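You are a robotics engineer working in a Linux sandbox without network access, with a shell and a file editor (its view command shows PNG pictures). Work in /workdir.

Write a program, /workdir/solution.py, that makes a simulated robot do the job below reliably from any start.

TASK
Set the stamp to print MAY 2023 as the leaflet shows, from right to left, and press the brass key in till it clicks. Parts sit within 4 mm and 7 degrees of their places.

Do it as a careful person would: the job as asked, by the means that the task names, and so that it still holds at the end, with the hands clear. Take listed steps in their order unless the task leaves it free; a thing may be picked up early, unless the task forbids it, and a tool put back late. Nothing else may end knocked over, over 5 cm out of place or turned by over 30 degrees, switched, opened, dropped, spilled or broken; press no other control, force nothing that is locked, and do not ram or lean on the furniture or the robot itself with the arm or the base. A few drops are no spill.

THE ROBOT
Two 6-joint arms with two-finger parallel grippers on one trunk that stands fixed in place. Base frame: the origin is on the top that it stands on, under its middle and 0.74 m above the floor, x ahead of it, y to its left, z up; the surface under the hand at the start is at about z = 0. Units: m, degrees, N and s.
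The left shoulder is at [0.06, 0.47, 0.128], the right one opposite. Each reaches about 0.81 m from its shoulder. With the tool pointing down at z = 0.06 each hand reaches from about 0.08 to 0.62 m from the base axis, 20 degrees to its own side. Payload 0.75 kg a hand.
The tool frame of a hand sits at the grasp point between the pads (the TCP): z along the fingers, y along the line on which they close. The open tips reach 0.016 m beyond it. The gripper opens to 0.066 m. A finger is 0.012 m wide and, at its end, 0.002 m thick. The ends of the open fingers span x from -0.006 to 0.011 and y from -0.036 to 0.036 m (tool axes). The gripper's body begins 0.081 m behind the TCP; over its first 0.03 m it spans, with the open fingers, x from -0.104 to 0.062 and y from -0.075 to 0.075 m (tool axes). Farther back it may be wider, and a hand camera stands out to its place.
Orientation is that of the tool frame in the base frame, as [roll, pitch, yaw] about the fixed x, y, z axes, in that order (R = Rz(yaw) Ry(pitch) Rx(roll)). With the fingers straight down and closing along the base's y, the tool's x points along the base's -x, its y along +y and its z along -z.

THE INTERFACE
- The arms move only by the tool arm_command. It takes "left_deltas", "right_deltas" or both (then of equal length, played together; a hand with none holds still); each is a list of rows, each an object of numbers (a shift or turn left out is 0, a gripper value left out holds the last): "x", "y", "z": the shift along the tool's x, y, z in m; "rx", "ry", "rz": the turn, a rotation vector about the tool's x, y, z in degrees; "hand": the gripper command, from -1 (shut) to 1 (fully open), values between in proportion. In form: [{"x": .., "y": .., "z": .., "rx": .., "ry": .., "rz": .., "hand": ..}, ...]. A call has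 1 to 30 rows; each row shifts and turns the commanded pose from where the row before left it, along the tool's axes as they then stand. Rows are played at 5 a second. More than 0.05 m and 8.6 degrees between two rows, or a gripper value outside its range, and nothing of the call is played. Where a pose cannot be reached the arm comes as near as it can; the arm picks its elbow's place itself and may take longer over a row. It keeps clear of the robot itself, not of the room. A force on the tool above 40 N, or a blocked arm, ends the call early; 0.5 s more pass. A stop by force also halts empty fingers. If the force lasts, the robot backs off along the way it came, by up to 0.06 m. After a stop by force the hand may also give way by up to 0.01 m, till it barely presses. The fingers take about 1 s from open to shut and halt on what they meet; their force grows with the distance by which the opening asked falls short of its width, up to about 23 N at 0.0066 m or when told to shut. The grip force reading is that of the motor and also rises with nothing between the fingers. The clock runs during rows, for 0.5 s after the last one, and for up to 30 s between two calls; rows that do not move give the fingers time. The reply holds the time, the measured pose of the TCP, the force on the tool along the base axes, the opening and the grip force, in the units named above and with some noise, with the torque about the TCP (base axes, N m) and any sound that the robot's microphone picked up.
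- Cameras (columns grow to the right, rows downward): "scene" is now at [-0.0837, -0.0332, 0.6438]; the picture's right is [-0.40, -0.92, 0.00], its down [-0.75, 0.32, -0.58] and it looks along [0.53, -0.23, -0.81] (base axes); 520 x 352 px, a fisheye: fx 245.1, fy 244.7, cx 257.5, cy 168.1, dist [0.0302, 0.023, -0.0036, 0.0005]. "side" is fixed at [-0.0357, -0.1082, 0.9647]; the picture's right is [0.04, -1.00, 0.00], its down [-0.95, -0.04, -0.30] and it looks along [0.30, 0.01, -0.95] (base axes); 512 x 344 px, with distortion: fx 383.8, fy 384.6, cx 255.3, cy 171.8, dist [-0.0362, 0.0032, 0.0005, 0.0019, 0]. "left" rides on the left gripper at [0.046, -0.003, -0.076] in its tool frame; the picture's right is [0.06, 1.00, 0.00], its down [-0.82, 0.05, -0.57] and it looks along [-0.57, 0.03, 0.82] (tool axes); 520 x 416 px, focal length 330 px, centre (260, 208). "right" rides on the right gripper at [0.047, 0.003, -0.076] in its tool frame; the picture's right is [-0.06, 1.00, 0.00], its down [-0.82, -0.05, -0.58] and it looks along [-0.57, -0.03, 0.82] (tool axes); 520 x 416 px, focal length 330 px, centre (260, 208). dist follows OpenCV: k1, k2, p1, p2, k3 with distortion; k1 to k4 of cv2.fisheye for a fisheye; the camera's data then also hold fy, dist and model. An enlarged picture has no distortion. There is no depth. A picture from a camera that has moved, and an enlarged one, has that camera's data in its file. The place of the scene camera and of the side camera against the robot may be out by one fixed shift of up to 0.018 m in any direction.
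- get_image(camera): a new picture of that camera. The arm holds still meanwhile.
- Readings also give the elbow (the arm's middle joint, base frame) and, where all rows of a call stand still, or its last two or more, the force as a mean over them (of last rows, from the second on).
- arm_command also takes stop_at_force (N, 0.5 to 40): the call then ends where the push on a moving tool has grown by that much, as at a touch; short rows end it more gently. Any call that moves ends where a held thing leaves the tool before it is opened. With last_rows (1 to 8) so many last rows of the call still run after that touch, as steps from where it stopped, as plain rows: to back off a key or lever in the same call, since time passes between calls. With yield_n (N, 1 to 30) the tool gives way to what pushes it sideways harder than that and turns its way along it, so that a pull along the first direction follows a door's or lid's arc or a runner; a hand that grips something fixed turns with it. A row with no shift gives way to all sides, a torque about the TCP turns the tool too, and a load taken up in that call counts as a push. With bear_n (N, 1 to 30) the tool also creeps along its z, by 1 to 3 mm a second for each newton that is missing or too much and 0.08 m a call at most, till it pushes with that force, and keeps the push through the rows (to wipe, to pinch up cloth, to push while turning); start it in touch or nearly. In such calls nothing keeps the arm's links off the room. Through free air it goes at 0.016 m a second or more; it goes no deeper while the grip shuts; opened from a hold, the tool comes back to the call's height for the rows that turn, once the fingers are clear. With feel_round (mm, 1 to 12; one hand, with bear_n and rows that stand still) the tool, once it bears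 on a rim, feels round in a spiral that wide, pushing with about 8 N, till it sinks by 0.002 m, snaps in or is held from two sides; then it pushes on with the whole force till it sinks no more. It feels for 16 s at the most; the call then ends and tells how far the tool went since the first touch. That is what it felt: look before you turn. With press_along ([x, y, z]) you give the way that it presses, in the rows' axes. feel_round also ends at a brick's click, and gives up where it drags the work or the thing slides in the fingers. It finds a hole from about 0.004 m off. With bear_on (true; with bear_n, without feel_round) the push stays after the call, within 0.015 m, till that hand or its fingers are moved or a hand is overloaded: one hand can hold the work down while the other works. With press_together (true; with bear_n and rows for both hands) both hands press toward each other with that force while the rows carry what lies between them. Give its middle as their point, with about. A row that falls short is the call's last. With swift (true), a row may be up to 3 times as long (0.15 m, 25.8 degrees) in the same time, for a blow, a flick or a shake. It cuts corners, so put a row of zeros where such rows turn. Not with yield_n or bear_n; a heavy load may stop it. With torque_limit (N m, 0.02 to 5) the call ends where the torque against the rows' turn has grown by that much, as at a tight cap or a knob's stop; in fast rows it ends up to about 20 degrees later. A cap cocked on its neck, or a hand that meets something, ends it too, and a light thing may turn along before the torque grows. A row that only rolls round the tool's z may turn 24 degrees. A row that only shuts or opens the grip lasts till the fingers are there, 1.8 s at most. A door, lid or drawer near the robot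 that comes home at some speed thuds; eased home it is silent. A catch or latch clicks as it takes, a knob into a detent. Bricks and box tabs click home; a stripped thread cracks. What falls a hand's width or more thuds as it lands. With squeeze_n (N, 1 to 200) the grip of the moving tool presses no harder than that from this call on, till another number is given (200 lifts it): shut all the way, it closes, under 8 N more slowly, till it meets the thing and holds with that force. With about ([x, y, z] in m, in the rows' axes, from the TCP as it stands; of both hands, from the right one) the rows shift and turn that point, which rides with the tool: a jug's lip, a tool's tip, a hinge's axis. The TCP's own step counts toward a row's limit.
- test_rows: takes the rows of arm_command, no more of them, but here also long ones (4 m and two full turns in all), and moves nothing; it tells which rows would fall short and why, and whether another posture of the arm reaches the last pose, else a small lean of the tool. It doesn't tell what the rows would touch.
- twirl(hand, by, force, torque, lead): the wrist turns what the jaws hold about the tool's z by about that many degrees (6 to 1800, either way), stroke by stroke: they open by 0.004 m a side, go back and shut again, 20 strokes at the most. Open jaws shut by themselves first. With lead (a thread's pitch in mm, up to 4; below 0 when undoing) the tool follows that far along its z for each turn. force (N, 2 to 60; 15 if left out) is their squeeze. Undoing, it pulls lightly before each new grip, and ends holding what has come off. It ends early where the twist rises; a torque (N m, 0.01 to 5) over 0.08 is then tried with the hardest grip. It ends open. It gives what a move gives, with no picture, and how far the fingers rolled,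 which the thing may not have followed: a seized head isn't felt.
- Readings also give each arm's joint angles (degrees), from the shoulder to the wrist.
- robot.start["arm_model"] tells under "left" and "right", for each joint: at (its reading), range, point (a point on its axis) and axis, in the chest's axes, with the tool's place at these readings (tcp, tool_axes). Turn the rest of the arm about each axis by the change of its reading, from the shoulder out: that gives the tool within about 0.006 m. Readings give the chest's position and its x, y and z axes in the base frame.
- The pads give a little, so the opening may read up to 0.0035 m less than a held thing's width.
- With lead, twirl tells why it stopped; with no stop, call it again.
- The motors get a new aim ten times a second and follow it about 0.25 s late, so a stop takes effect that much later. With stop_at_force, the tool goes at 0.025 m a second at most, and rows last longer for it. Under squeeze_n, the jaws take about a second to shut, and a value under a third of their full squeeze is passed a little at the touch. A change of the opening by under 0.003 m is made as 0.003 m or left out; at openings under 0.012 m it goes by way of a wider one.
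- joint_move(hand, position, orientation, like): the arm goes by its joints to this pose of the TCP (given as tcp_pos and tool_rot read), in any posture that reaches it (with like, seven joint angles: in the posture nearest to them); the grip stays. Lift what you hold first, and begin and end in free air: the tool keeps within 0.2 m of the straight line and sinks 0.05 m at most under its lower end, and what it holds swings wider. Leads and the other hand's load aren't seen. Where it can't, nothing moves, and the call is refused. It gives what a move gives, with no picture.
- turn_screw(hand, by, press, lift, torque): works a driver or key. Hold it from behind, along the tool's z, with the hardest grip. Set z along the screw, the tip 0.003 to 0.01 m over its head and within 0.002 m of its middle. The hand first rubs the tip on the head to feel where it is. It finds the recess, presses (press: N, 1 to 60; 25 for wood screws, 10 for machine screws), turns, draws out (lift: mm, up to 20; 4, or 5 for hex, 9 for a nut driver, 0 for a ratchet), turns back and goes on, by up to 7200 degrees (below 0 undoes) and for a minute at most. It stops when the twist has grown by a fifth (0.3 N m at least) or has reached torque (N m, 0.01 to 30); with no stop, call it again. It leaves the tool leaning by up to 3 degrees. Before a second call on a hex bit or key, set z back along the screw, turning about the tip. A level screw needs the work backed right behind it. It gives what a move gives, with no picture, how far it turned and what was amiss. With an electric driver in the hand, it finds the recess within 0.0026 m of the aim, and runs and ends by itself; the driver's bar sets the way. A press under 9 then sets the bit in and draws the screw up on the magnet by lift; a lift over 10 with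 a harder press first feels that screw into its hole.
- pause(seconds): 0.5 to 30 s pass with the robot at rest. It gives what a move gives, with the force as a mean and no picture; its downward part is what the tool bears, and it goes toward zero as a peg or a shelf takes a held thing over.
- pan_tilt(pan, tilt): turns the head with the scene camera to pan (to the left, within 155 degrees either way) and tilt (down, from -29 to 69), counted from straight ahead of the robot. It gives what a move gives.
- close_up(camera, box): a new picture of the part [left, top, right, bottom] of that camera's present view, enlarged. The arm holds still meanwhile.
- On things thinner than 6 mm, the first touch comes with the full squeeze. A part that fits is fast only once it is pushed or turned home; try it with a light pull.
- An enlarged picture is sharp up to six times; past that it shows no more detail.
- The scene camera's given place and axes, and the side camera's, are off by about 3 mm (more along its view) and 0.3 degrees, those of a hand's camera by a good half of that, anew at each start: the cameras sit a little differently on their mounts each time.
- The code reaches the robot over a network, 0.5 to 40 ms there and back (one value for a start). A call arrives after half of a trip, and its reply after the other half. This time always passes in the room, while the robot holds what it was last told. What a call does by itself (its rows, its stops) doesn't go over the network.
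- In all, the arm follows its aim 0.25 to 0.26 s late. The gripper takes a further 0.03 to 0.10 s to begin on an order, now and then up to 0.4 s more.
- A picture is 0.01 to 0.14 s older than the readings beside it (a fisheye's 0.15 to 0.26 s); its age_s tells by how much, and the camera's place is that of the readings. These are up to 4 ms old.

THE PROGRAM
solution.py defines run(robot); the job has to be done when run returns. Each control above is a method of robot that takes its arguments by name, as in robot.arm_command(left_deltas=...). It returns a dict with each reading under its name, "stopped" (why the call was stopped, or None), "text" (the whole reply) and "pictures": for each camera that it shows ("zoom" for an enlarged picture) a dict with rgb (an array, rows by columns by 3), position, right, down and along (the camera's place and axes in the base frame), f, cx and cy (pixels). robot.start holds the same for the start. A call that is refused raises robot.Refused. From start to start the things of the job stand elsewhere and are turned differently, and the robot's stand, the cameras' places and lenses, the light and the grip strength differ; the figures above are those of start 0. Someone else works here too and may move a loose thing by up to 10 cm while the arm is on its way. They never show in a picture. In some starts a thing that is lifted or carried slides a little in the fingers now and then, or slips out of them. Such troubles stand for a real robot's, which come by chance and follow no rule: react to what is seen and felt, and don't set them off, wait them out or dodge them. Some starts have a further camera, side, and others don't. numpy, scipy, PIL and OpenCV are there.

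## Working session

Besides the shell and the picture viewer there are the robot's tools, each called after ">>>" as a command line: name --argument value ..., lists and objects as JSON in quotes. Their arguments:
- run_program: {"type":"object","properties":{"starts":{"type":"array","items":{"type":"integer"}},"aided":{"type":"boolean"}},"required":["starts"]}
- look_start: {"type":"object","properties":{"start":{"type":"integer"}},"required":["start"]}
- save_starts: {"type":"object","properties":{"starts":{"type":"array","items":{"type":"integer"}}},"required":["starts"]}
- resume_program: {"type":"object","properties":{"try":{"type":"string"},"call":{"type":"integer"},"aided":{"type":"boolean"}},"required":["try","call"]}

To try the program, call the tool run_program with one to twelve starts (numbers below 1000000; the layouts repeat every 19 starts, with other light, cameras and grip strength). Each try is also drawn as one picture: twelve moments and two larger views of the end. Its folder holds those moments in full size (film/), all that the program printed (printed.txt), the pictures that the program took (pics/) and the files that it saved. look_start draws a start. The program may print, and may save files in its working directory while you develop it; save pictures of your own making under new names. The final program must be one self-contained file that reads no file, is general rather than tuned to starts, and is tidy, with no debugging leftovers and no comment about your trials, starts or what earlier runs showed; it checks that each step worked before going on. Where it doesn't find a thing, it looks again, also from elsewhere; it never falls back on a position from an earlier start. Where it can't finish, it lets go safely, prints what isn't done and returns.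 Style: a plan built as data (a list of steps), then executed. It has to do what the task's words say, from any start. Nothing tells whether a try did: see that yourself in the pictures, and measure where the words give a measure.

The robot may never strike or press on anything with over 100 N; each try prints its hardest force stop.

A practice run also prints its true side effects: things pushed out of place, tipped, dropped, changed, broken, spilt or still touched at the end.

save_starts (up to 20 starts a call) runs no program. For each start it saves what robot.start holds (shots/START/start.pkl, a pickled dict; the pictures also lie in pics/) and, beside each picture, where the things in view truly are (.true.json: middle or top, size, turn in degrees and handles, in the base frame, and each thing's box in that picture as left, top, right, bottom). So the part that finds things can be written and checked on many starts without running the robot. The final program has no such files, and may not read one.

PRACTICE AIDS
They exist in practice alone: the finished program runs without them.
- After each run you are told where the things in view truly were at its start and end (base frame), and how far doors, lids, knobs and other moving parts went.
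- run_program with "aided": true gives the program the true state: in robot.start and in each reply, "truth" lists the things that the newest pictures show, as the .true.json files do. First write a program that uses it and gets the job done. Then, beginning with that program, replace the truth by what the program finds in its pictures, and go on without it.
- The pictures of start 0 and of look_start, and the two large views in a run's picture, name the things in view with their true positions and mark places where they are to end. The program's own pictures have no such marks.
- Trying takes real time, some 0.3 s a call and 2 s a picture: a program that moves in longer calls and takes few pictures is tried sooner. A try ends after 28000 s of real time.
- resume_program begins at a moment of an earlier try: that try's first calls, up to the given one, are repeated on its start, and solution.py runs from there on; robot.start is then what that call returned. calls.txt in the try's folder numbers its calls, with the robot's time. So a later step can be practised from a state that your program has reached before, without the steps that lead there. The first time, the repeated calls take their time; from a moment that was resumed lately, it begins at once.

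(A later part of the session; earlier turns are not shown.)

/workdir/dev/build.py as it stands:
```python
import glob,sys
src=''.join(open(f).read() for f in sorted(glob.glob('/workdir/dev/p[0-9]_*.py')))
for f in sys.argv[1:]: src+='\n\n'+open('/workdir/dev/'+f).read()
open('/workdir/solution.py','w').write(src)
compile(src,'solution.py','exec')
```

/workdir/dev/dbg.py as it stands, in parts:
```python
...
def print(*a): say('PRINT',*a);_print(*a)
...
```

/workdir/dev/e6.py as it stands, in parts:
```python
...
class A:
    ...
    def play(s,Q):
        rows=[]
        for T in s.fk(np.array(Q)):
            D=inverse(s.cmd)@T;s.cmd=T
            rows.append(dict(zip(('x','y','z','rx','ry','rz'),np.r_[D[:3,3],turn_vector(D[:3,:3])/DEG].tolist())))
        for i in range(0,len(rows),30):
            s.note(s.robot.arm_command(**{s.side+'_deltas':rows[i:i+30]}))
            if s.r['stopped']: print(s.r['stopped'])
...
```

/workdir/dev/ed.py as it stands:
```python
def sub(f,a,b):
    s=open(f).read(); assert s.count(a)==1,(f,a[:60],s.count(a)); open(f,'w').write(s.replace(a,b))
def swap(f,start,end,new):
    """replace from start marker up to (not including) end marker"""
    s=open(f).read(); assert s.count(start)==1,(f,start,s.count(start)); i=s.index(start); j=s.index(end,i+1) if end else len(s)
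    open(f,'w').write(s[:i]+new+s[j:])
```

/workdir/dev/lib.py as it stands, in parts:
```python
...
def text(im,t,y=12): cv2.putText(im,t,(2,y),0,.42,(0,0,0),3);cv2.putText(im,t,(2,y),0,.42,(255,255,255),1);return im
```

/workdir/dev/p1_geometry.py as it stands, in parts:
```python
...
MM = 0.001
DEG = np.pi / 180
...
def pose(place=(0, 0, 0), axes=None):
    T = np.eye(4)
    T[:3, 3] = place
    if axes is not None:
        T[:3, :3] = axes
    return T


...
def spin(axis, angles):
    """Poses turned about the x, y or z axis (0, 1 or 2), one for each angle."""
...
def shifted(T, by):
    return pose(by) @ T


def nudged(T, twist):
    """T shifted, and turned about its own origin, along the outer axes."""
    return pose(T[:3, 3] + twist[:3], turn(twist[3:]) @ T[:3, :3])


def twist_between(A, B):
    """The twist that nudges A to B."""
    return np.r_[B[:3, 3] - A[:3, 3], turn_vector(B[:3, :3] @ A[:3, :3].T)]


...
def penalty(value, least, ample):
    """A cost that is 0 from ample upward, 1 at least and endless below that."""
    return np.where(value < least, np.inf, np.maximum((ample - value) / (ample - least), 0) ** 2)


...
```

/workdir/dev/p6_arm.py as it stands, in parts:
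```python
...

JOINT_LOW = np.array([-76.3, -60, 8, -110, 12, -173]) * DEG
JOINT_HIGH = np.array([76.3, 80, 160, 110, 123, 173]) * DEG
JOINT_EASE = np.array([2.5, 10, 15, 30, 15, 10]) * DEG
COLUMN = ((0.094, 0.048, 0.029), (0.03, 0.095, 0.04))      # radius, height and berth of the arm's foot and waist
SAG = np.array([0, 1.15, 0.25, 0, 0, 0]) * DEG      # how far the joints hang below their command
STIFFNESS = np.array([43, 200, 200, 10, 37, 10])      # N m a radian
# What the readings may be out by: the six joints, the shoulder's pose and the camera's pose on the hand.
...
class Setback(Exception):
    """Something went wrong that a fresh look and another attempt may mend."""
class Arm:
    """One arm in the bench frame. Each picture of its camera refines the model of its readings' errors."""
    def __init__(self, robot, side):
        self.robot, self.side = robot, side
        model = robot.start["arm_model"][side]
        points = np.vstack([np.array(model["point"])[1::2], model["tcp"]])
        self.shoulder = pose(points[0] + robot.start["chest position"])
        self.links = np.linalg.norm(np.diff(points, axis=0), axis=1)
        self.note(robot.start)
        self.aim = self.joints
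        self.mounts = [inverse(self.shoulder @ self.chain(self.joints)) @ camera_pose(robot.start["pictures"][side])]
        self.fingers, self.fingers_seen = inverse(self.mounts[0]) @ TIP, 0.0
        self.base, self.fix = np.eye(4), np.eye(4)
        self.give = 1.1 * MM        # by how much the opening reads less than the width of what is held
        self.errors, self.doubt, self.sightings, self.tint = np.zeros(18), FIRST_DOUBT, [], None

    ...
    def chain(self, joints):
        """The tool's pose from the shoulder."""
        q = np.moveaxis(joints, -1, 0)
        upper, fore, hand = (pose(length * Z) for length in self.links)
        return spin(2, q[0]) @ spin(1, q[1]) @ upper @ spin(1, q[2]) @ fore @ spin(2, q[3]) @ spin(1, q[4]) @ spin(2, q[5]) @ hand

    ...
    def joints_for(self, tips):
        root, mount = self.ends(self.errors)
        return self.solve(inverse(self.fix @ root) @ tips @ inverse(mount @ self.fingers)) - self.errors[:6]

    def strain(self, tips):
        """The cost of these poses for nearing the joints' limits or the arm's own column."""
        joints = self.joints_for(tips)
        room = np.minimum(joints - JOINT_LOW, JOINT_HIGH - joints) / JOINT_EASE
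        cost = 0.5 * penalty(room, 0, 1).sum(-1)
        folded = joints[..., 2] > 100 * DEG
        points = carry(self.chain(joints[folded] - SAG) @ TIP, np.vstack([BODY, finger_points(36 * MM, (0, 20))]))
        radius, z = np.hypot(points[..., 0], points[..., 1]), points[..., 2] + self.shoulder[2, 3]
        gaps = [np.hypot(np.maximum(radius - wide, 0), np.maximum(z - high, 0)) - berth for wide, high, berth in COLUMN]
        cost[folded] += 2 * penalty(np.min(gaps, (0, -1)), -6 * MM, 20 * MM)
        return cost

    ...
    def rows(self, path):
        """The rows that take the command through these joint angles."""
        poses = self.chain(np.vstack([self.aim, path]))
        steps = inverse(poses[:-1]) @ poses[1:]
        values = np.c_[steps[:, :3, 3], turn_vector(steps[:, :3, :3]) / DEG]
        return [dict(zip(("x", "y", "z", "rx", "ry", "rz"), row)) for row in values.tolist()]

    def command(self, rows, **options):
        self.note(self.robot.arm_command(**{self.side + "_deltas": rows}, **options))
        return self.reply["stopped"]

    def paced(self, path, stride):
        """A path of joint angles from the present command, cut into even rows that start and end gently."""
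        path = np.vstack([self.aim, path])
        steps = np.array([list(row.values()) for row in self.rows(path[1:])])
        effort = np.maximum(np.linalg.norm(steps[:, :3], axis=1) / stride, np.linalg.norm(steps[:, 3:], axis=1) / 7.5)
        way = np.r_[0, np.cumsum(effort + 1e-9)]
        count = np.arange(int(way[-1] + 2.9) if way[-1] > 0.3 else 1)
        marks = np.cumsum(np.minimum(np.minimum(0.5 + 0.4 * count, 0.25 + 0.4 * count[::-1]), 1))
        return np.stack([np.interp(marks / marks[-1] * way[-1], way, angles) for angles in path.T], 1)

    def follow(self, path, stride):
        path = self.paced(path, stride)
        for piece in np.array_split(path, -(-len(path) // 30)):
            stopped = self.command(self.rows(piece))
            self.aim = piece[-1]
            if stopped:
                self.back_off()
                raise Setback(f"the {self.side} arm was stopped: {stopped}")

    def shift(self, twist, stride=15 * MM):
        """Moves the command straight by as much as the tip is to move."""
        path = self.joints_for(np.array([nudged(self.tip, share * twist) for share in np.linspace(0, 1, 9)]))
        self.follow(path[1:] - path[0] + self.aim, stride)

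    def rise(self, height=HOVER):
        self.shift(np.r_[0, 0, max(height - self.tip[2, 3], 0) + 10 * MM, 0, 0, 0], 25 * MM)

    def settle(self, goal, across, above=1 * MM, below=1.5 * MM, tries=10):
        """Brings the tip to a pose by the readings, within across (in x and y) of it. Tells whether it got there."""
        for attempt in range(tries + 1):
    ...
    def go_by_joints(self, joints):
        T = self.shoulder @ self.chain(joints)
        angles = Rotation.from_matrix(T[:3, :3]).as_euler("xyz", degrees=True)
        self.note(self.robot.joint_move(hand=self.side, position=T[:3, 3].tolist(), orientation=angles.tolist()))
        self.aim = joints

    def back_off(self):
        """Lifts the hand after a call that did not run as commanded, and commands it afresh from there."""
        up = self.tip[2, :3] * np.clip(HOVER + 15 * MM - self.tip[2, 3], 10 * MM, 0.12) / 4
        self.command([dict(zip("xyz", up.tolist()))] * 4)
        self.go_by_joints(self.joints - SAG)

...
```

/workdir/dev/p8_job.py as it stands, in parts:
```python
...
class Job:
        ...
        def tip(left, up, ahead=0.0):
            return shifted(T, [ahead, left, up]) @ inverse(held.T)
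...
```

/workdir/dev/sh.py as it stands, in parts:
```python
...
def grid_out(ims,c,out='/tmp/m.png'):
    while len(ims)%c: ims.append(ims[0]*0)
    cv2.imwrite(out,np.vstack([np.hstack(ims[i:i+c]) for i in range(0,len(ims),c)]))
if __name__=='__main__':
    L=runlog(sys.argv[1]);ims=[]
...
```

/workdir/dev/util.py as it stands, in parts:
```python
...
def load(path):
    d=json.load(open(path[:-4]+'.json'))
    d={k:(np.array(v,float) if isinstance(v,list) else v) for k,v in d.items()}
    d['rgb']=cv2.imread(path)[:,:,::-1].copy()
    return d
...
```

View /tmp/m.png

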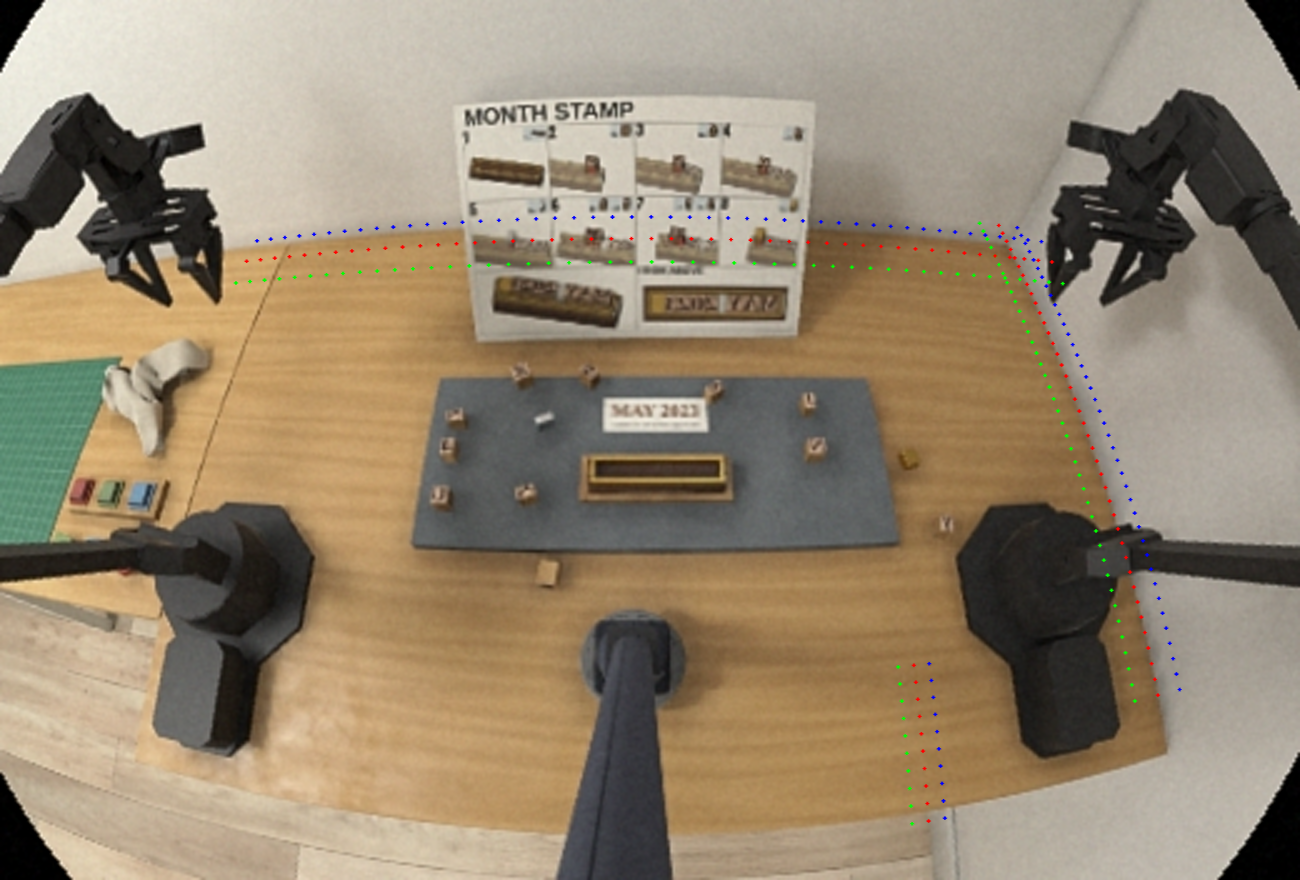

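```bash
cd /workdir/dev; cat > fr.py <<'E'
from sh import *
def scat(x,y,c,xr,yr,title,w=300,h=240):
    im=np.full((h,w,3),255,np.uint8)
    P=lambda x,y:np.c_[(x-xr[0])/(xr[1]-xr[0])*w,h-(y-yr[0])/(yr[1]-yr[0])*h]
    for g in np.arange(np.ceil(yr[0]*2)/2,yr[1],.5):
        p=int(P(0,g)[0,1]);cv2.line(im,(0,p),(w,p),(0,0,0) if g==0 else (210,210,210));cv2.putText(im,str(g),(0,p),0,.3,(0,0,0))
    p=int(P(0,0)[0,0]);cv2.line(im,(p,0),(p,h),(0,0,0))
    col=cv2.applyColorMap(np.uint8(np.clip(c,0,1)*255)[:,None],cv2.COLORMAP_JET)[:,0]
    for p,k in zip(P(x,y),col): cv2.circle(im,tuple(np.int32(np.clip(p,-9,999))),2,k.tolist(),-1)
    cv2.rectangle(im,(0,0),(w-1,h-1),(0,0,0));return text(im,title)
if __name__=='__main__':
  ims=[]
  for r,(run,side) in enumerate([('023_start12','right'),('023_start15','left'),('025_start7','right'),('025_start2','left')]):
    M=[m for m in pickle.load(open(f'/workdir/runs/{run}/moves.pkl','rb')) if m['side']==side]
    q=np.array([m['joints'] for m in M])/DEG;a=np.array([m['aim'] for m in M])/DEG;z=np.array([m['tip'][2,3] for m in M])
    dq=np.diff(q,axis=0);e=(q-a)[1:];ok=(z[1:]>.064)|(z[1:]>.045)&(np.array([abs(m['tip'][0,3])>.03 for m in M[1:]]))
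    reach=.306*np.sin(q[1:,1]*DEG)+.3*np.sin((q[1:,1]+q[1:,2])*DEG)
    for j in range(6):
        ims.append(scat(np.arcsinh(dq[ok,j]/.3),e[ok,j],(reach[ok]-.2)/.4,(-6,6),(-1,3.5) if j==1 else (-1.5,1.5),f'{run} {side} q{j+1}'))
  grid_out(ims,6)
E
python3 fr.py
```

```text
(no output)
```

View /tmp/m.png

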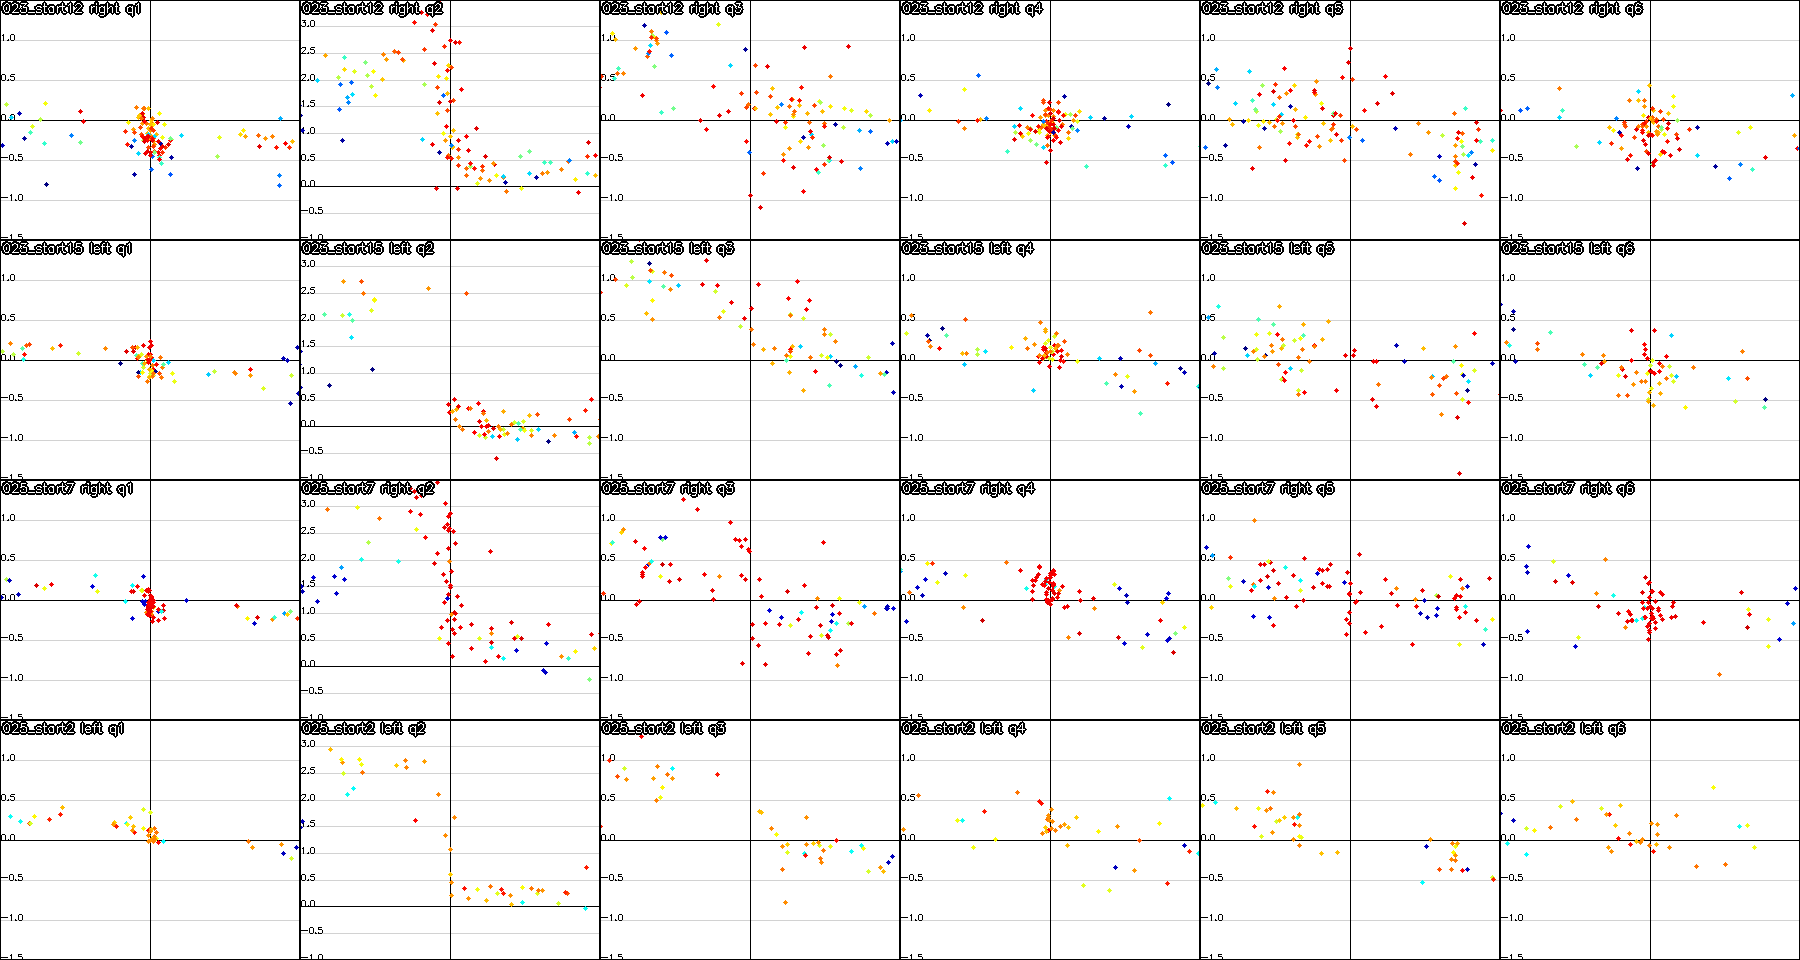

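```bash
cd /workdir/dev; cat > fr2.py <<'E'
from sh import *
np.set_printoptions(precision=2,suppress=True,linewidth=200)
ALL=[]
for run in sorted(glob.glob('/workdir/runs/02[345]*')):
  for side in('right','left'):
    M=[m for m in pickle.load(open(f'{run}/moves.pkl','rb')) if m['side']==side]
    if len(M)<70: continue
    q=np.array([m['joints'] for m in M])/DEG;a=np.array([m['aim'] for m in M])/DEG;z=np.array([m['tip'][2,3] for m in M]);tip=np.array([m['tip'][:3,3] for m in M])
    dq=np.diff(q,axis=0);e=(q-a)[1:];ok=((z[1:]>.064)|(z[1:]>.045)&(abs(tip[1:,0])>.03))&(np.linalg.norm(np.diff(tip,axis=0)[:,:2],axis=1)<.02)
    q=q[1:];r2=.306*np.sin(q[:,1]*DEG)+.3*np.sin((q[:,1]+q[:,2])*DEG)
    W=[]
    for j,th in enumerate((.08,.3,.3,.15,.3,.2)):
        up=ok&(dq[:,j]>th);dn=ok&(dq[:,j]<-th)
        W.append(np.median(e[dn,j])-np.median(e[up,j]) if up.sum()>2 and dn.sum()>2 else np.nan)
    k=ok&(dq[:,1]<-.3);k2=ok&(dq[:,1]>.3)
    p=np.polyfit(r2[k]-.45,e[k,1],1);p2=np.polyfit(r2[k2]-.45,e[k2,1],1)
    print(run[-11:],side,len(M),np.array(W),'q2 up',p,'down',p2,'width',p-p2)
E
python3 fr2.py
```

```text
/023_start0 right 668 [0.21 2.26 1.02 0.22 0.64 0.17] q2 up [4.15 2.38] down [1.68 0.21] width [2.47 2.17]
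023_start12 right 271 [ 0.19  2.1   0.98 -0.19  0.46  0.08] q2 up [5.38 2.26] down [0.86 0.29] width [4.52 1.97]
023_start15 right 137 [ 0.22  2.31  0.97  0.1   0.44 -0.04] q2 up [-0.6   2.42] down [5.65 0.18] width [-6.26  2.24]
023_start15 left 154 [0.18 2.33 0.86 0.16 0.4  0.16] q2 up [5.8 2.3] down [ 0.66 -0.05] width [5.15 2.35]
/023_start8 right 144 [0.19 2.01 0.73 0.06 0.42 0.42] q2 up [6.05 2.46] down [1.87 0.35] width [4.17 2.11]
/023_start8 left 137 [0.2  2.   0.97 0.13 0.61 0.27] q2 up [4.13 2.35] down [6.39 0.46] width [-2.26  1.89]
024_start15 right 117 [ 0.27  2.49  1.48  0.15  0.85 -0.01] q2 up [-59.69   9.09] down [-38.22   4.27] width [-21.47   4.82]
/024_start2 right 83 [0.13 1.97 0.72 0.39 0.3  0.37] q2 up [5.49 2.48] down [2.49 0.34] width [2.99 2.14]
/024_start9 left 71 [0.35 2.05 0.92 0.09 0.59 0.01] q2 up [-4.89  2.33] down [-2.23  0.21] width [-2.67  2.12]
/025_start1 right 82 [0.15 1.79 1.03 0.15 0.36 0.05] q2 up [6.17 2.93] down [-37.46  -7.73] width [43.63 10.66]
/025_start2 right 133 [0.13 2.08 0.62 0.3  0.33 0.29] q2 up [4.87 2.4 ] down [2.52 0.41] width [2.35 1.99]
/025_start2 left 97 [0.21 2.4  0.85 0.07 0.4  0.09] q2 up [-1.23  2.53] down [0.97 0.22] width [-2.2  2.3]
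/025_start3 left 157 [0.27 2.26 0.88 0.29 0.62 0.15] q2 up [3.81 2.54] down [3.63 0.25] width [0.18 2.3 ]
/025_start7 right 210 [0.24 2.44 0.69 0.32 0.27 0.06] q2 up [4.62 2.58] down [1.69 0.5 ] width [2.93 2.08]
/025_start9 right 945 [0.34 2.32 0.95 0.21 0.54 0.51] q2 up [0.69 2.79] down [5.22 0.26] width [-4.53  2.53]
/025_start9 left 201 [0.28 1.9  0.9  0.27 0.48 0.39] q2 up [2.6  2.24] down [-0.39  0.09] width [2.99 2.15]
```

```bash
cd /workdir/dev; python3 - <<'E'
from ed import *
f='p6_arm.py'
sub(f,'''JOINT_LOW = np.array([-76.3, -60, 8, -110, 12, -173]) * DEG''','''JOINT_LOW = np.array([-76.3, -60, 20, -110, 12, -173]) * DEG''')
sub(f,'''JOINT_EASE = np.array([2.5, 10, 15, 30, 15, 10]) * DEG''','''JOINT_EASE = np.array([2.5, 10, 25, 30, 25, 10]) * DEG
ELBOW_ROOM = 0.118      # how far the upper arm may swing out sideways, beyond the robot's own width''')
sub(f,'''STIFFNESS = ''','''PLAY = np.array([0.18, 1.9, 0.8, 0.12, 0.4, 0.12]) * DEG       # how far a command turns back before a joint follows
STIFFNESS = ''')
sub(f,'''        self.aim = self.joints
''','''        self.aim, self.lead = self.joints, np.zeros(6)      # the command is their sum; the lead takes up the play
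''')
sub(f,'''        """The cost of these poses for nearing the joints' limits or the arm's own column."""''','''        """The cost of these poses for nearing the joints' limits, the arm's own column or a wall beside it."""''')
sub(f,'''        folded = joints[..., 2] > 100 * DEG
''','''        waist, lift = np.moveaxis((joints + self.errors[:6])[..., :2], -1, 0)
        swing = self.links[0] * np.sin(lift - 11 * DEG) * np.sin(waist) * np.sign(self.shoulder[1, 3])
        cost += penalty(ELBOW_ROOM - swing, 0, 30 * MM)
        folded = joints[..., 2] > 100 * DEG
''')
sub(f,'''        poses = self.chain(np.vstack([self.aim, path]))''','''        poses = self.chain(np.vstack([self.aim + self.lead, path]))''')
sub(f,'''        path = np.vstack([self.aim, path])
        steps = np.array(''','''        path = np.vstack([self.aim + self.lead, path])
        steps = np.array(''')
swap(f,'    def follow(','    def rise(','''    def follow(self, path, stride):
        """Takes the aim through these joint angles; the command of each joint leads it by half of the play."""
        leads = [self.lead]
        for step in np.diff(np.vstack([self.aim, path]), axis=0):
            leads.append(np.clip(leads[-1] + 20 * step, -PLAY / 2, PLAY / 2))
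        commands = self.paced(np.add(path, leads[1:]), stride)
        for piece in np.array_split(commands, -(-len(commands) // 30)):
            stopped = self.command(self.rows(piece))
            self.aim, self.lead = piece[-1] - leads[-1], leads[-1]
            if stopped:
                self.back_off()
                raise Setback(f"the {self.side} arm was stopped: {stopped}")

    def shift(self, twist, stride=15 * MM):
        """Moves the aim straight by as much as the tip is to move, but never far beyond joints that are held up."""
        path = self.joints_for(np.array([nudged(self.tip, share * twist) for share in np.linspace(0, 1, 9)]))
        self.follow(path[1:] + np.clip(self.aim + SAG - path[0], -1.5 * DEG, 1.5 * DEG) - SAG, stride)

''')
sub(f,'''        self.aim = joints

''','''        self.aim, self.lead = joints, np.zeros(6)

''')
E
cat > x2.py <<'E'
def run(robot):
    global PLAY
    np.set_printoptions(precision=2,suppress=True,linewidth=200)
    P0=PLAY.copy()
    for side,y in(('right',.0),('left',-.02)):
        arm=Arm(robot,side);arm.go_by_joints(arm.rest)
    for side,y in(('right',.0),('left',-.0)):
        arm=Arm(robot,side);arm.go_by_joints(arm.rest)
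        goal=pose([.28,y,.13])@spin(2,-np.pi/2)@spin(1,np.pi)
        arm.follow(np.linspace(arm.aim,arm.joints_for(goal)-SAG,20),40*MM)
        for k in (0,1,1.15):
            PLAY=P0*k;rng=np.random.default_rng(0);E=[];N=[];D=[];U=[]
            for i in range(6):
                arm.settle(shifted(goal,20*MM*Z),2*MM,5*MM,5*MM)
                g=shifted(goal,np.r_[rng.uniform(-2,2,2),0]*MM);n=0
                while n<8 and not arm.settle(g,np.array([.45,.6])*MM,3*MM,2*MM,tries=0):
                    arm.settle(g,np.array([.45,.6])*MM,3*MM,2*MM,tries=1);n+=1
                N.append(n)
                if i%2: arm.shift(np.r_[0,0,3*MM,0,0,0],5*MM)
                a=arm.tip;arm.shift(np.r_[0,0,-5*MM,0,0,0],5*MM);D.append(twist_between(a,arm.tip)[:3]*1e3+[0,0,5])
                arm.shift(np.r_[0,0,-8*MM,0,0,0],5*MM)
                a=arm.tip;arm.shift(np.r_[0,0,6*MM,0,0,0],5*MM);U.append(twist_between(a,arm.tip)[:3]*1e3-[0,0,6])
            D=np.array(D);U=np.array(U)
            print(side,k,'steps',N,'down rms',np.sqrt((D[::2]**2).mean(0)),'after reversal',np.sqrt((D[1::2]**2).mean(0)),D[1::2].mean(0),'up mean',U.mean(0),'sd',U.std(0))
        arm.go_by_joints(arm.rest)
E
python3 build.py x2.py
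```

```text
(no output)
```

>>> run_program --starts '[2,9]' --aided true

```text
start 2: the program ran to its end; ended at 392 s after 328 calls; force stops 0; side effects: none; picture: runs/026_start2/film.png
truly, at the start (base frame, m): letter m block middle [0.365, -0.089, 0.027], turned -43.0 degrees; letter a block middle [0.19, 0.231, 0.009], turned -80.0 degrees; letter y block middle [0.398, -0.051, 0.027], turned -171.0 degrees; blank spacer middle [0.266, 0.262, 0.005], turned 177.0 degrees; figure two block middle [0.189, -0.126, 0.013], turned 41.0 degrees; figure zero block middle [0.433, 0.027, 0.027], turned 161.0 degrees; figure two block middle [0.254, -0.117, 0.027], turned -75.0 degrees; figure three block middle [0.222, -0.188, 0.027], turned 67.0 degrees; locking key middle [0.308, -0.126, 0.021], turned -61.0 degrees; letter j block middle [0.39, -0.205, 0.027], turned -89.0 degrees; letter n block middle [0.33, -0.205, 0.027], turned -91.0 degrees; type holder middle [0.3, -0.025, 0.03], turned -90.0 degrees; typesetting slate middle [0.33, -0.025, 0.011], turned -90.0 degrees; letter u block middle [0.27, 0.21, 0.027], turned -88.0 degrees; figure four block middle [0.33, 0.21, 0.027], turned -92.0 degrees; stamp leaflet middle [0.598, 0.011, 0.133], turned -91.0 degrees
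truly, at the end (base frame, m): letter m block middle [0.365, -0.089, 0.027], turned -43.0 degrees; letter a block middle [0.19, 0.231, 0.009], turned -80.0 degrees; letter y block middle [0.398, -0.051, 0.027], turned -171.0 degrees; blank spacer middle [0.266, 0.262, 0.005], turned 177.0 degrees; figure two block middle [0.189, -0.126, 0.013], turned 41.0 degrees; figure zero block middle [0.433, 0.027, 0.027], turned 161.0 degrees; figure two block middle [0.254, -0.117, 0.027], turned -75.0 degrees; figure three block middle [0.222, -0.188, 0.027], turned 67.0 degrees; locking key middle [0.308, -0.126, 0.021], turned -61.0 degrees; letter u block middle [0.27, 0.21, 0.027], turned -88.0 degrees; figure four block middle [0.33, 0.21, 0.027], turned -92.0 degrees; letter n block middle [0.33, -0.205, 0.027], turned -91.0 degrees; red ink pad lid middle [0.175, 0.647, 0.008], turned -73.0 degrees; letter j block middle [0.39, -0.205, 0.027], turned -89.0 degrees; ink pad block middle [0.26, 0.722, 0.013], turned -90.0 degrees; blue ink pad lid middle [0.175, 0.722, 0.008], turned -88.0 degrees
right 0 steps [8, 8, 3, 4, 4, 6] down rms [0.96 1.24 2.91] after reversal [0.53 0.61 4.19] [0.45 0.43 4.14] up mean [-0.3  -1.23 -4.6 ] sd [0.38 0.37 1.1 ]
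right 1 steps [6, 1, 3, 2, 2, 1] down rms [0.18 0.43 1.04] after reversal [0.2  0.48 1.01] [ 0.13  0.36 -0.89] up mean [0.24 0.29 1.2 ] sd [0.29 0.31 2.54]
right 1.15 steps [2, 2, 3, 1, 6, 5] down rms [0.44 0.65 1.29] after reversal [0.42 0.2  1.27] [-0.39 -0.17 -0.6 ] up mean [-0.03  0.15  0.87] sd [0.34 0.46 1.46]
left 0 steps [2, 5, 8, 2, 8, 8] down rms [0.57 0.95 1.43] after reversal [0.58 1.04 4.24] [ 0.47 -0.91  4.08] up mean [-0.54  1.27 -4.18] sd [0.19 0.42 1.05]
left 1 steps [1, 8, 2, 8, 3, 2] down rms [0.19 0.3  1.85] after reversal [0.26 0.33 4.58] [ 0.04 -0.19  2.37] up mean [ 0.06 -0.04 -0.67] sd [0.34 0.32 2.96]
left 1.15 steps [2, 3, 3, 8, 1, 2] down rms [0.17 0.43 0.81] after reversal [1.04 0.51 3.57] [-0.64 -0.03 -0.39] up mean [ 0.09 -0.17  0.18] sd [0.45 0.42 3.16]

start 9: the program ran to its end; ended at 376 s after 320 calls; force stops 0; side effects: none; picture: runs/026_start9/film.png
truly, at the start (base frame, m): letter m block middle [0.146, 0.235, 0.011], turned -22.0 degrees; letter a block middle [0.381, 0.159, 0.027], turned -179.0 degrees; letter y block middle [0.144, -0.111, 0.013], turned -123.0 degrees; blank spacer middle [0.363, -0.036, 0.025], turned 127.0 degrees; figure two block middle [0.273, -0.245, 0.027], turned -167.0 degrees; figure zero block middle [0.348, -0.122, 0.027], turned 144.0 degrees; figure two block middle [0.383, 0.042, 0.027], turned 114.0 degrees; figure three block middle [0.204, 0.01, 0.027], turned -76.0 degrees; locking key middle [0.183, -0.089, 0.021], turned 157.0 degrees; figure four block middle [0.28, 0.21, 0.027], turned -92.0 degrees; type holder middle [0.25, -0.025, 0.03], turned -90.0 degrees; typesetting slate middle [0.28, -0.025, 0.011], turned -90.0 degrees; letter u block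 middle [0.22, 0.21, 0.027], turned -88.0 degrees; stamp leaflet middle [0.538, -0.048, 0.133], turned -98.0 degrees; letter n block middle [0.28, -0.205, 0.027], turned -91.0 degrees; letter j block middle [0.34, -0.205, 0.027], turned -89.0 degrees
truly, at the end (base frame, m): letter m block middle [0.146, 0.235, 0.011], turned -22.0 degrees; letter a block middle [0.381, 0.159, 0.027], turned -179.0 degrees; letter y block middle [0.144, -0.111, 0.013], turned -123.0 degrees; blank spacer middle [0.363, -0.036, 0.025], turned 127.0 degrees; figure two block middle [0.273, -0.245, 0.027], turned -167.0 degrees; figure zero block middle [0.348, -0.122, 0.027], turned 144.0 degrees; figure two block middle [0.383, 0.042, 0.027], turned 114.0 degrees; figure three block middle [0.204, 0.01, 0.027], turned -76.0 degrees; locking key middle [0.183, -0.089, 0.021], turned 157.0 degrees; figure four block middle [0.28, 0.21, 0.027], turned -92.0 degrees; letter n block middle [0.28, -0.205, 0.027], turned -91.0 degrees; letter u block middle [0.22, 0.21, 0.027], turned -88.0 degrees; letter j block middle [0.34, -0.205, 0.027], turned -89.0 degrees; red ink pad lid middle [0.125, 0.647, 0.008], turned -73.0 degrees; ink pad block middle [0.21, 0.722, 0.013], turned -90.0 degrees; cloth middle [0.386, 0.725, 0.019], its own corners [[0.466, 0.715, 0.001], [0.422, 0.634, 0.003], [0.278, 0.659, 0.022], [0.411, 0.782, 0.003]], 23% lying open
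right 0 steps [7, 6, 3, 6, 2, 2] down rms [0.72 1.09 3.16] after reversal [0.58 1.25 4.42] [0.46 0.86 4.25] up mean [-0.55 -1.33 -4.79] sd [0.21 0.37 0.88]
right 1 steps [3, 2, 2, 4, 3, 1] down rms [0.13 0.46 1.6 ] after reversal [0.21 0.54 1.89] [ 0.14 -0.48  0.03] up mean [0.29 0.29 2.25] sd [0.29 0.32 1.14]
right 1.15 steps [1, 1, 2, 3, 3, 2] down rms [0.22 0.28 0.7 ] after reversal [0.2  0.25 3.15] [0.19 0.01 1.94] up mean [0.   0.51 1.77] sd [0.39 0.26 1.03]
left 0 steps [7, 8, 6, 8, 8, 5] down rms [0.54 0.85 2.55] after reversal [0.6  0.61 2.73] [ 0.48 -0.51  2.49] up mean [-0.75  1.61 -4.71] sd [0.18 0.3  0.61]
left 1 steps [2, 8, 2, 1, 3, 2] down rms [0.25 0.21 3.15] after reversal [0.23 0.29 1.2 ] [-0.06  0.24 -0.43] up mean [ 0.13 -0.02  1.69] sd [0.35 0.21 1.51]
left 1.15 steps [5, 4, 3, 1, 7, 2] down rms [0.51 0.53 1.71] after reversal [0.16 0.44 2.86] [ 0.01 -0.07  2.6 ] up mean [ 0.27 -0.35  0.63] sd [0.32 0.48 1.08]
```

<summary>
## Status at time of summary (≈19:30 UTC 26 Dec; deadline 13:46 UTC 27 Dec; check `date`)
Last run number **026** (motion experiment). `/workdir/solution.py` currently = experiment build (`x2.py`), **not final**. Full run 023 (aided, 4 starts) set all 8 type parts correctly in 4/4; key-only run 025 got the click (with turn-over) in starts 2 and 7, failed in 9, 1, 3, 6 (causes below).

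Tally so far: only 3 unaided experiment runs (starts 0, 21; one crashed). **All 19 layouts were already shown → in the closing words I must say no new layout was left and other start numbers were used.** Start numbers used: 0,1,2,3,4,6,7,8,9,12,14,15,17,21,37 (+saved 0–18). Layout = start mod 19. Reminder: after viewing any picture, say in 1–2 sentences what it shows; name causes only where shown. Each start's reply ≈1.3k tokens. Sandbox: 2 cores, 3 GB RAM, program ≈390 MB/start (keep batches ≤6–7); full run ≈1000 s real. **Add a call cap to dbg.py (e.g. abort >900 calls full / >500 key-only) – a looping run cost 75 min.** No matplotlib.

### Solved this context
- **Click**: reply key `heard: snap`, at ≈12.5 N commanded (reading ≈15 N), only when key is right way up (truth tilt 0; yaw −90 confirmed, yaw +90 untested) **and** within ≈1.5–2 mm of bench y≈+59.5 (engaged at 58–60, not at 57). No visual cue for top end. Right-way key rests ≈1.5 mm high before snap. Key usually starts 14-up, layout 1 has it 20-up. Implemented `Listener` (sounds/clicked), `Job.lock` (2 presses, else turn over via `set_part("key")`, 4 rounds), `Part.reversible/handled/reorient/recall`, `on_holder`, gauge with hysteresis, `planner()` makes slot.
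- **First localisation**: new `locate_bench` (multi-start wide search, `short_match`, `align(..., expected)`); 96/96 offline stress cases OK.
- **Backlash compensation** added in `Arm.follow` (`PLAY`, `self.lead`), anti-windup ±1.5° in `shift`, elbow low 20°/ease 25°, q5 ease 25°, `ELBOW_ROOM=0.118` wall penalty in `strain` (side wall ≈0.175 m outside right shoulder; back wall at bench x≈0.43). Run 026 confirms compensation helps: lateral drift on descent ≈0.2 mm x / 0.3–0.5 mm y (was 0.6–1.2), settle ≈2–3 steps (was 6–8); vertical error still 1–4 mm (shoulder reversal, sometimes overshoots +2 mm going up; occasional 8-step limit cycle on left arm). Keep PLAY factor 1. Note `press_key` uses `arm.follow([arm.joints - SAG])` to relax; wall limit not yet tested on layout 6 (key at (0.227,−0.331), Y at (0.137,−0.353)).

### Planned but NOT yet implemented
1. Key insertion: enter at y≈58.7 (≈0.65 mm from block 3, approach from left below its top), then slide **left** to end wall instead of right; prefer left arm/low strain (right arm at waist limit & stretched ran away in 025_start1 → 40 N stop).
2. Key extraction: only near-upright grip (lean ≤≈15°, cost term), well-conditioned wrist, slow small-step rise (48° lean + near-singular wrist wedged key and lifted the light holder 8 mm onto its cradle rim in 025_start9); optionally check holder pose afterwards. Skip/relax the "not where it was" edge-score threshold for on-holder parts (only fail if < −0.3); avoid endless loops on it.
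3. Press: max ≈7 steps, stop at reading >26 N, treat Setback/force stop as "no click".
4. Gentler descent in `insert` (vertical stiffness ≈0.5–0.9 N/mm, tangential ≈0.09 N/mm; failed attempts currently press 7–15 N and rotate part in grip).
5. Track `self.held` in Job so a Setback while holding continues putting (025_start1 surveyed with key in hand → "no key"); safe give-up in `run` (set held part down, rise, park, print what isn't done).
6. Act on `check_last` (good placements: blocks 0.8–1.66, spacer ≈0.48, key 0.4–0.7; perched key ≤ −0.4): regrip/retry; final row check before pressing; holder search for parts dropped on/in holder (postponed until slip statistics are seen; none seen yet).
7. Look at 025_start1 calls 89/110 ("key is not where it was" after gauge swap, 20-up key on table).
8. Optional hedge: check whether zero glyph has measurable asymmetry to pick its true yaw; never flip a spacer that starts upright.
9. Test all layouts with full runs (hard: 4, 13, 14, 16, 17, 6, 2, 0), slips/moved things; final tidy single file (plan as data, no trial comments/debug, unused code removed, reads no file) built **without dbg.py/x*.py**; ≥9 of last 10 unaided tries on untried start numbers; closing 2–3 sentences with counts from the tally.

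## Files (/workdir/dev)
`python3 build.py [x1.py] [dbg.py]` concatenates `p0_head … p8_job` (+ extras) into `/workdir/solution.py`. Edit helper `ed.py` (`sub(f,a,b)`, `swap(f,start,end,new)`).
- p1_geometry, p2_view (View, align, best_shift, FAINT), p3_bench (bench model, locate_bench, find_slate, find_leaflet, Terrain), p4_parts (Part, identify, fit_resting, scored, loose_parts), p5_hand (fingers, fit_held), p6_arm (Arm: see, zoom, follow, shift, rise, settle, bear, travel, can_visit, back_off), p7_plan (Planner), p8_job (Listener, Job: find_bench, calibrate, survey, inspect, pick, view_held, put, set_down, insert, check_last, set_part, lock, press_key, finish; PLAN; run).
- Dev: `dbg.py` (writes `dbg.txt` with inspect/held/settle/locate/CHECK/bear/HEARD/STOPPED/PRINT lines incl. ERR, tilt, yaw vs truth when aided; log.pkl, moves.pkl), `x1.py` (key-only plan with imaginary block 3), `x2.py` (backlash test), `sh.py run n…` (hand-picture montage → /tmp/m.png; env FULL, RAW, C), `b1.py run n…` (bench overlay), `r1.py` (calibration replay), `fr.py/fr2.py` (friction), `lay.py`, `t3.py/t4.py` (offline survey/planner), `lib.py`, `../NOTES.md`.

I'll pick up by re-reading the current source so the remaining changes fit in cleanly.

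```bash
cd /workdir/dev; ls -la; wc -l p*.py dbg.py
```

```text
total 1024
drwxr-xr-x 2 agent agent   4096 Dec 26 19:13 .
drwxr-xr-x 7 agent agent   4096 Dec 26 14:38 ..
-rw-r--r-- 1 agent agent    345 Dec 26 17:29 b1.py
-rw-r--r-- 1 agent agent   3326 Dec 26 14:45 ba.py
-rw-r--r-- 1 agent agent   1895 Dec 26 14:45 ba2.py
-rw-r--r-- 1 agent agent    243 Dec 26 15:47 build.py
-rw-r--r-- 1 agent agent 177677 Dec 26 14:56 c1.pkl
-rw-r--r-- 1 agent agent   1553 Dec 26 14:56 c1.py
-rw-r--r-- 1 agent agent   2328 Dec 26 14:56 c2.py
-rw-r--r-- 1 agent agent   1636 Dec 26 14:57 c3.py
-rw-r--r-- 1 agent agent   4756 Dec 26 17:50 dbg.py
-rw-r--r-- 1 agent agent    984 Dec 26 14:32 e1.py
-rw-r--r-- 1 agent agent   3189 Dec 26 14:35 e2.py
-rw-r--r-- 1 agent agent    832 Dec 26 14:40 e3.py
-rw-r--r-- 1 agent agent   3647 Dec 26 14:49 e4.py
-rw-r--r-- 1 agent agent   3302 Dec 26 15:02 e5.py
-rw-r--r-- 1 agent agent   2711 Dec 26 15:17 e6.py
-rw-r--r-- 1 agent agent    838 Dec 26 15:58 e7.py
-rw-r--r-- 1 agent agent    380 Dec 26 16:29 ed.py
-rw-r--r-- 1 agent agent   2989 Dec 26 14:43 edge0.py
-rw-r--r-- 1 agent agent   1062 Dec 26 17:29 f1.py
-rw-r--r-- 1 agent agent   1408 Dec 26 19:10 fr.py
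-rw-r--r-- 1 agent agent   1054 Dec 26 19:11 fr2.py
-rw-r--r-- 1 agent agent 433188 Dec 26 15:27 g1.pkl
-rw-r--r-- 1 agent agent   1355 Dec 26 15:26 g1.py
-rw-r--r-- 1 agent agent   1245 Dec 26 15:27 g2.py
-rw-r--r-- 1 agent agent    938 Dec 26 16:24 h1.py
-rw-r--r-- 1 agent agent   1947 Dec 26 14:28 kin.py
-rw-r--r-- 1 agent agent    701 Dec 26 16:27 lay.py
-rw-r--r-- 1 agent agent   1897 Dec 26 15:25 lib.py
-rw-r--r-- 1 agent agent   7720 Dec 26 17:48 o1.txt
-rw-r--r-- 1 agent agent   7706 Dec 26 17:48 o2.txt
-rw-r--r-- 1 agent agent    289 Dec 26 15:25 p0_head.py
-rw-r--r-- 1 agent agent   3666 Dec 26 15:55 p1_geometry.py
-rw-r--r-- 1 agent agent   7799 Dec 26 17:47 p2_view.py
-rw-r--r-- 1 agent agent   8529 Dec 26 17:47 p3_bench.py
-rw-r--r-- 1 agent agent  18671 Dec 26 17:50 p4_parts.py
-rw-r--r-- 1 agent agent   3933 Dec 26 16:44 p5_hand.py
-rw-r--r-- 1 agent agent  15118 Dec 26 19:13 p6_arm.py
-rw-r--r-- 1 agent agent   9885 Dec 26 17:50 p7_plan.py
-rw-r--r-- 1 agent agent  17937 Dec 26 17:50 p8_job.py
-rw-r--r-- 1 agent agent   2102 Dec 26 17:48 r1.py
-rw-r--r-- 1 agent agent   1304 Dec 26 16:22 sh.py
-rw-r--r-- 1 agent agent    486 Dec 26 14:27 t1.py
-rw-r--r-- 1 agent agent    728 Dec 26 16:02 t2.py
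-rw-r--r-- 1 agent agent   1127 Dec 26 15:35 t3.py
-rw-r--r-- 1 agent agent   2597 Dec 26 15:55 t4.py
-rw-r--r-- 1 agent agent   1288 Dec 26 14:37 util.py
-rw-r--r-- 1 agent agent    429 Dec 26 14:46 v1.py
-rw-r--r-- 1 agent agent    899 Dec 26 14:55 v2.py
-rw-r--r-- 1 agent agent    454 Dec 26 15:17 v3.py
-rw-r--r-- 1 agent agent    702 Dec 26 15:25 v4.py
-rw-r--r-- 1 agent agent 130579 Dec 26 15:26 v5.pkl
-rw-r--r-- 1 agent agent    946 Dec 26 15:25 v5.py
-rw-r--r-- 1 agent agent   1419 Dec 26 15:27 v6.py
-rw-r--r-- 1 agent agent    895 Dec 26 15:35 v7.py
-rw-r--r-- 1 agent agent    465 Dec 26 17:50 x1.py
-rw-r--r-- 1 agent agent   1512 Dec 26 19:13 x2.py
    9 p0_head.py
  113 p1_geometry.py
  161 p2_view.py
  171 p3_bench.py
  348 p4_parts.py
   85 p5_hand.py
  270 p6_arm.py
  164 p7_plan.py
  391 p8_job.py
   63 dbg.py
 1775 total
```

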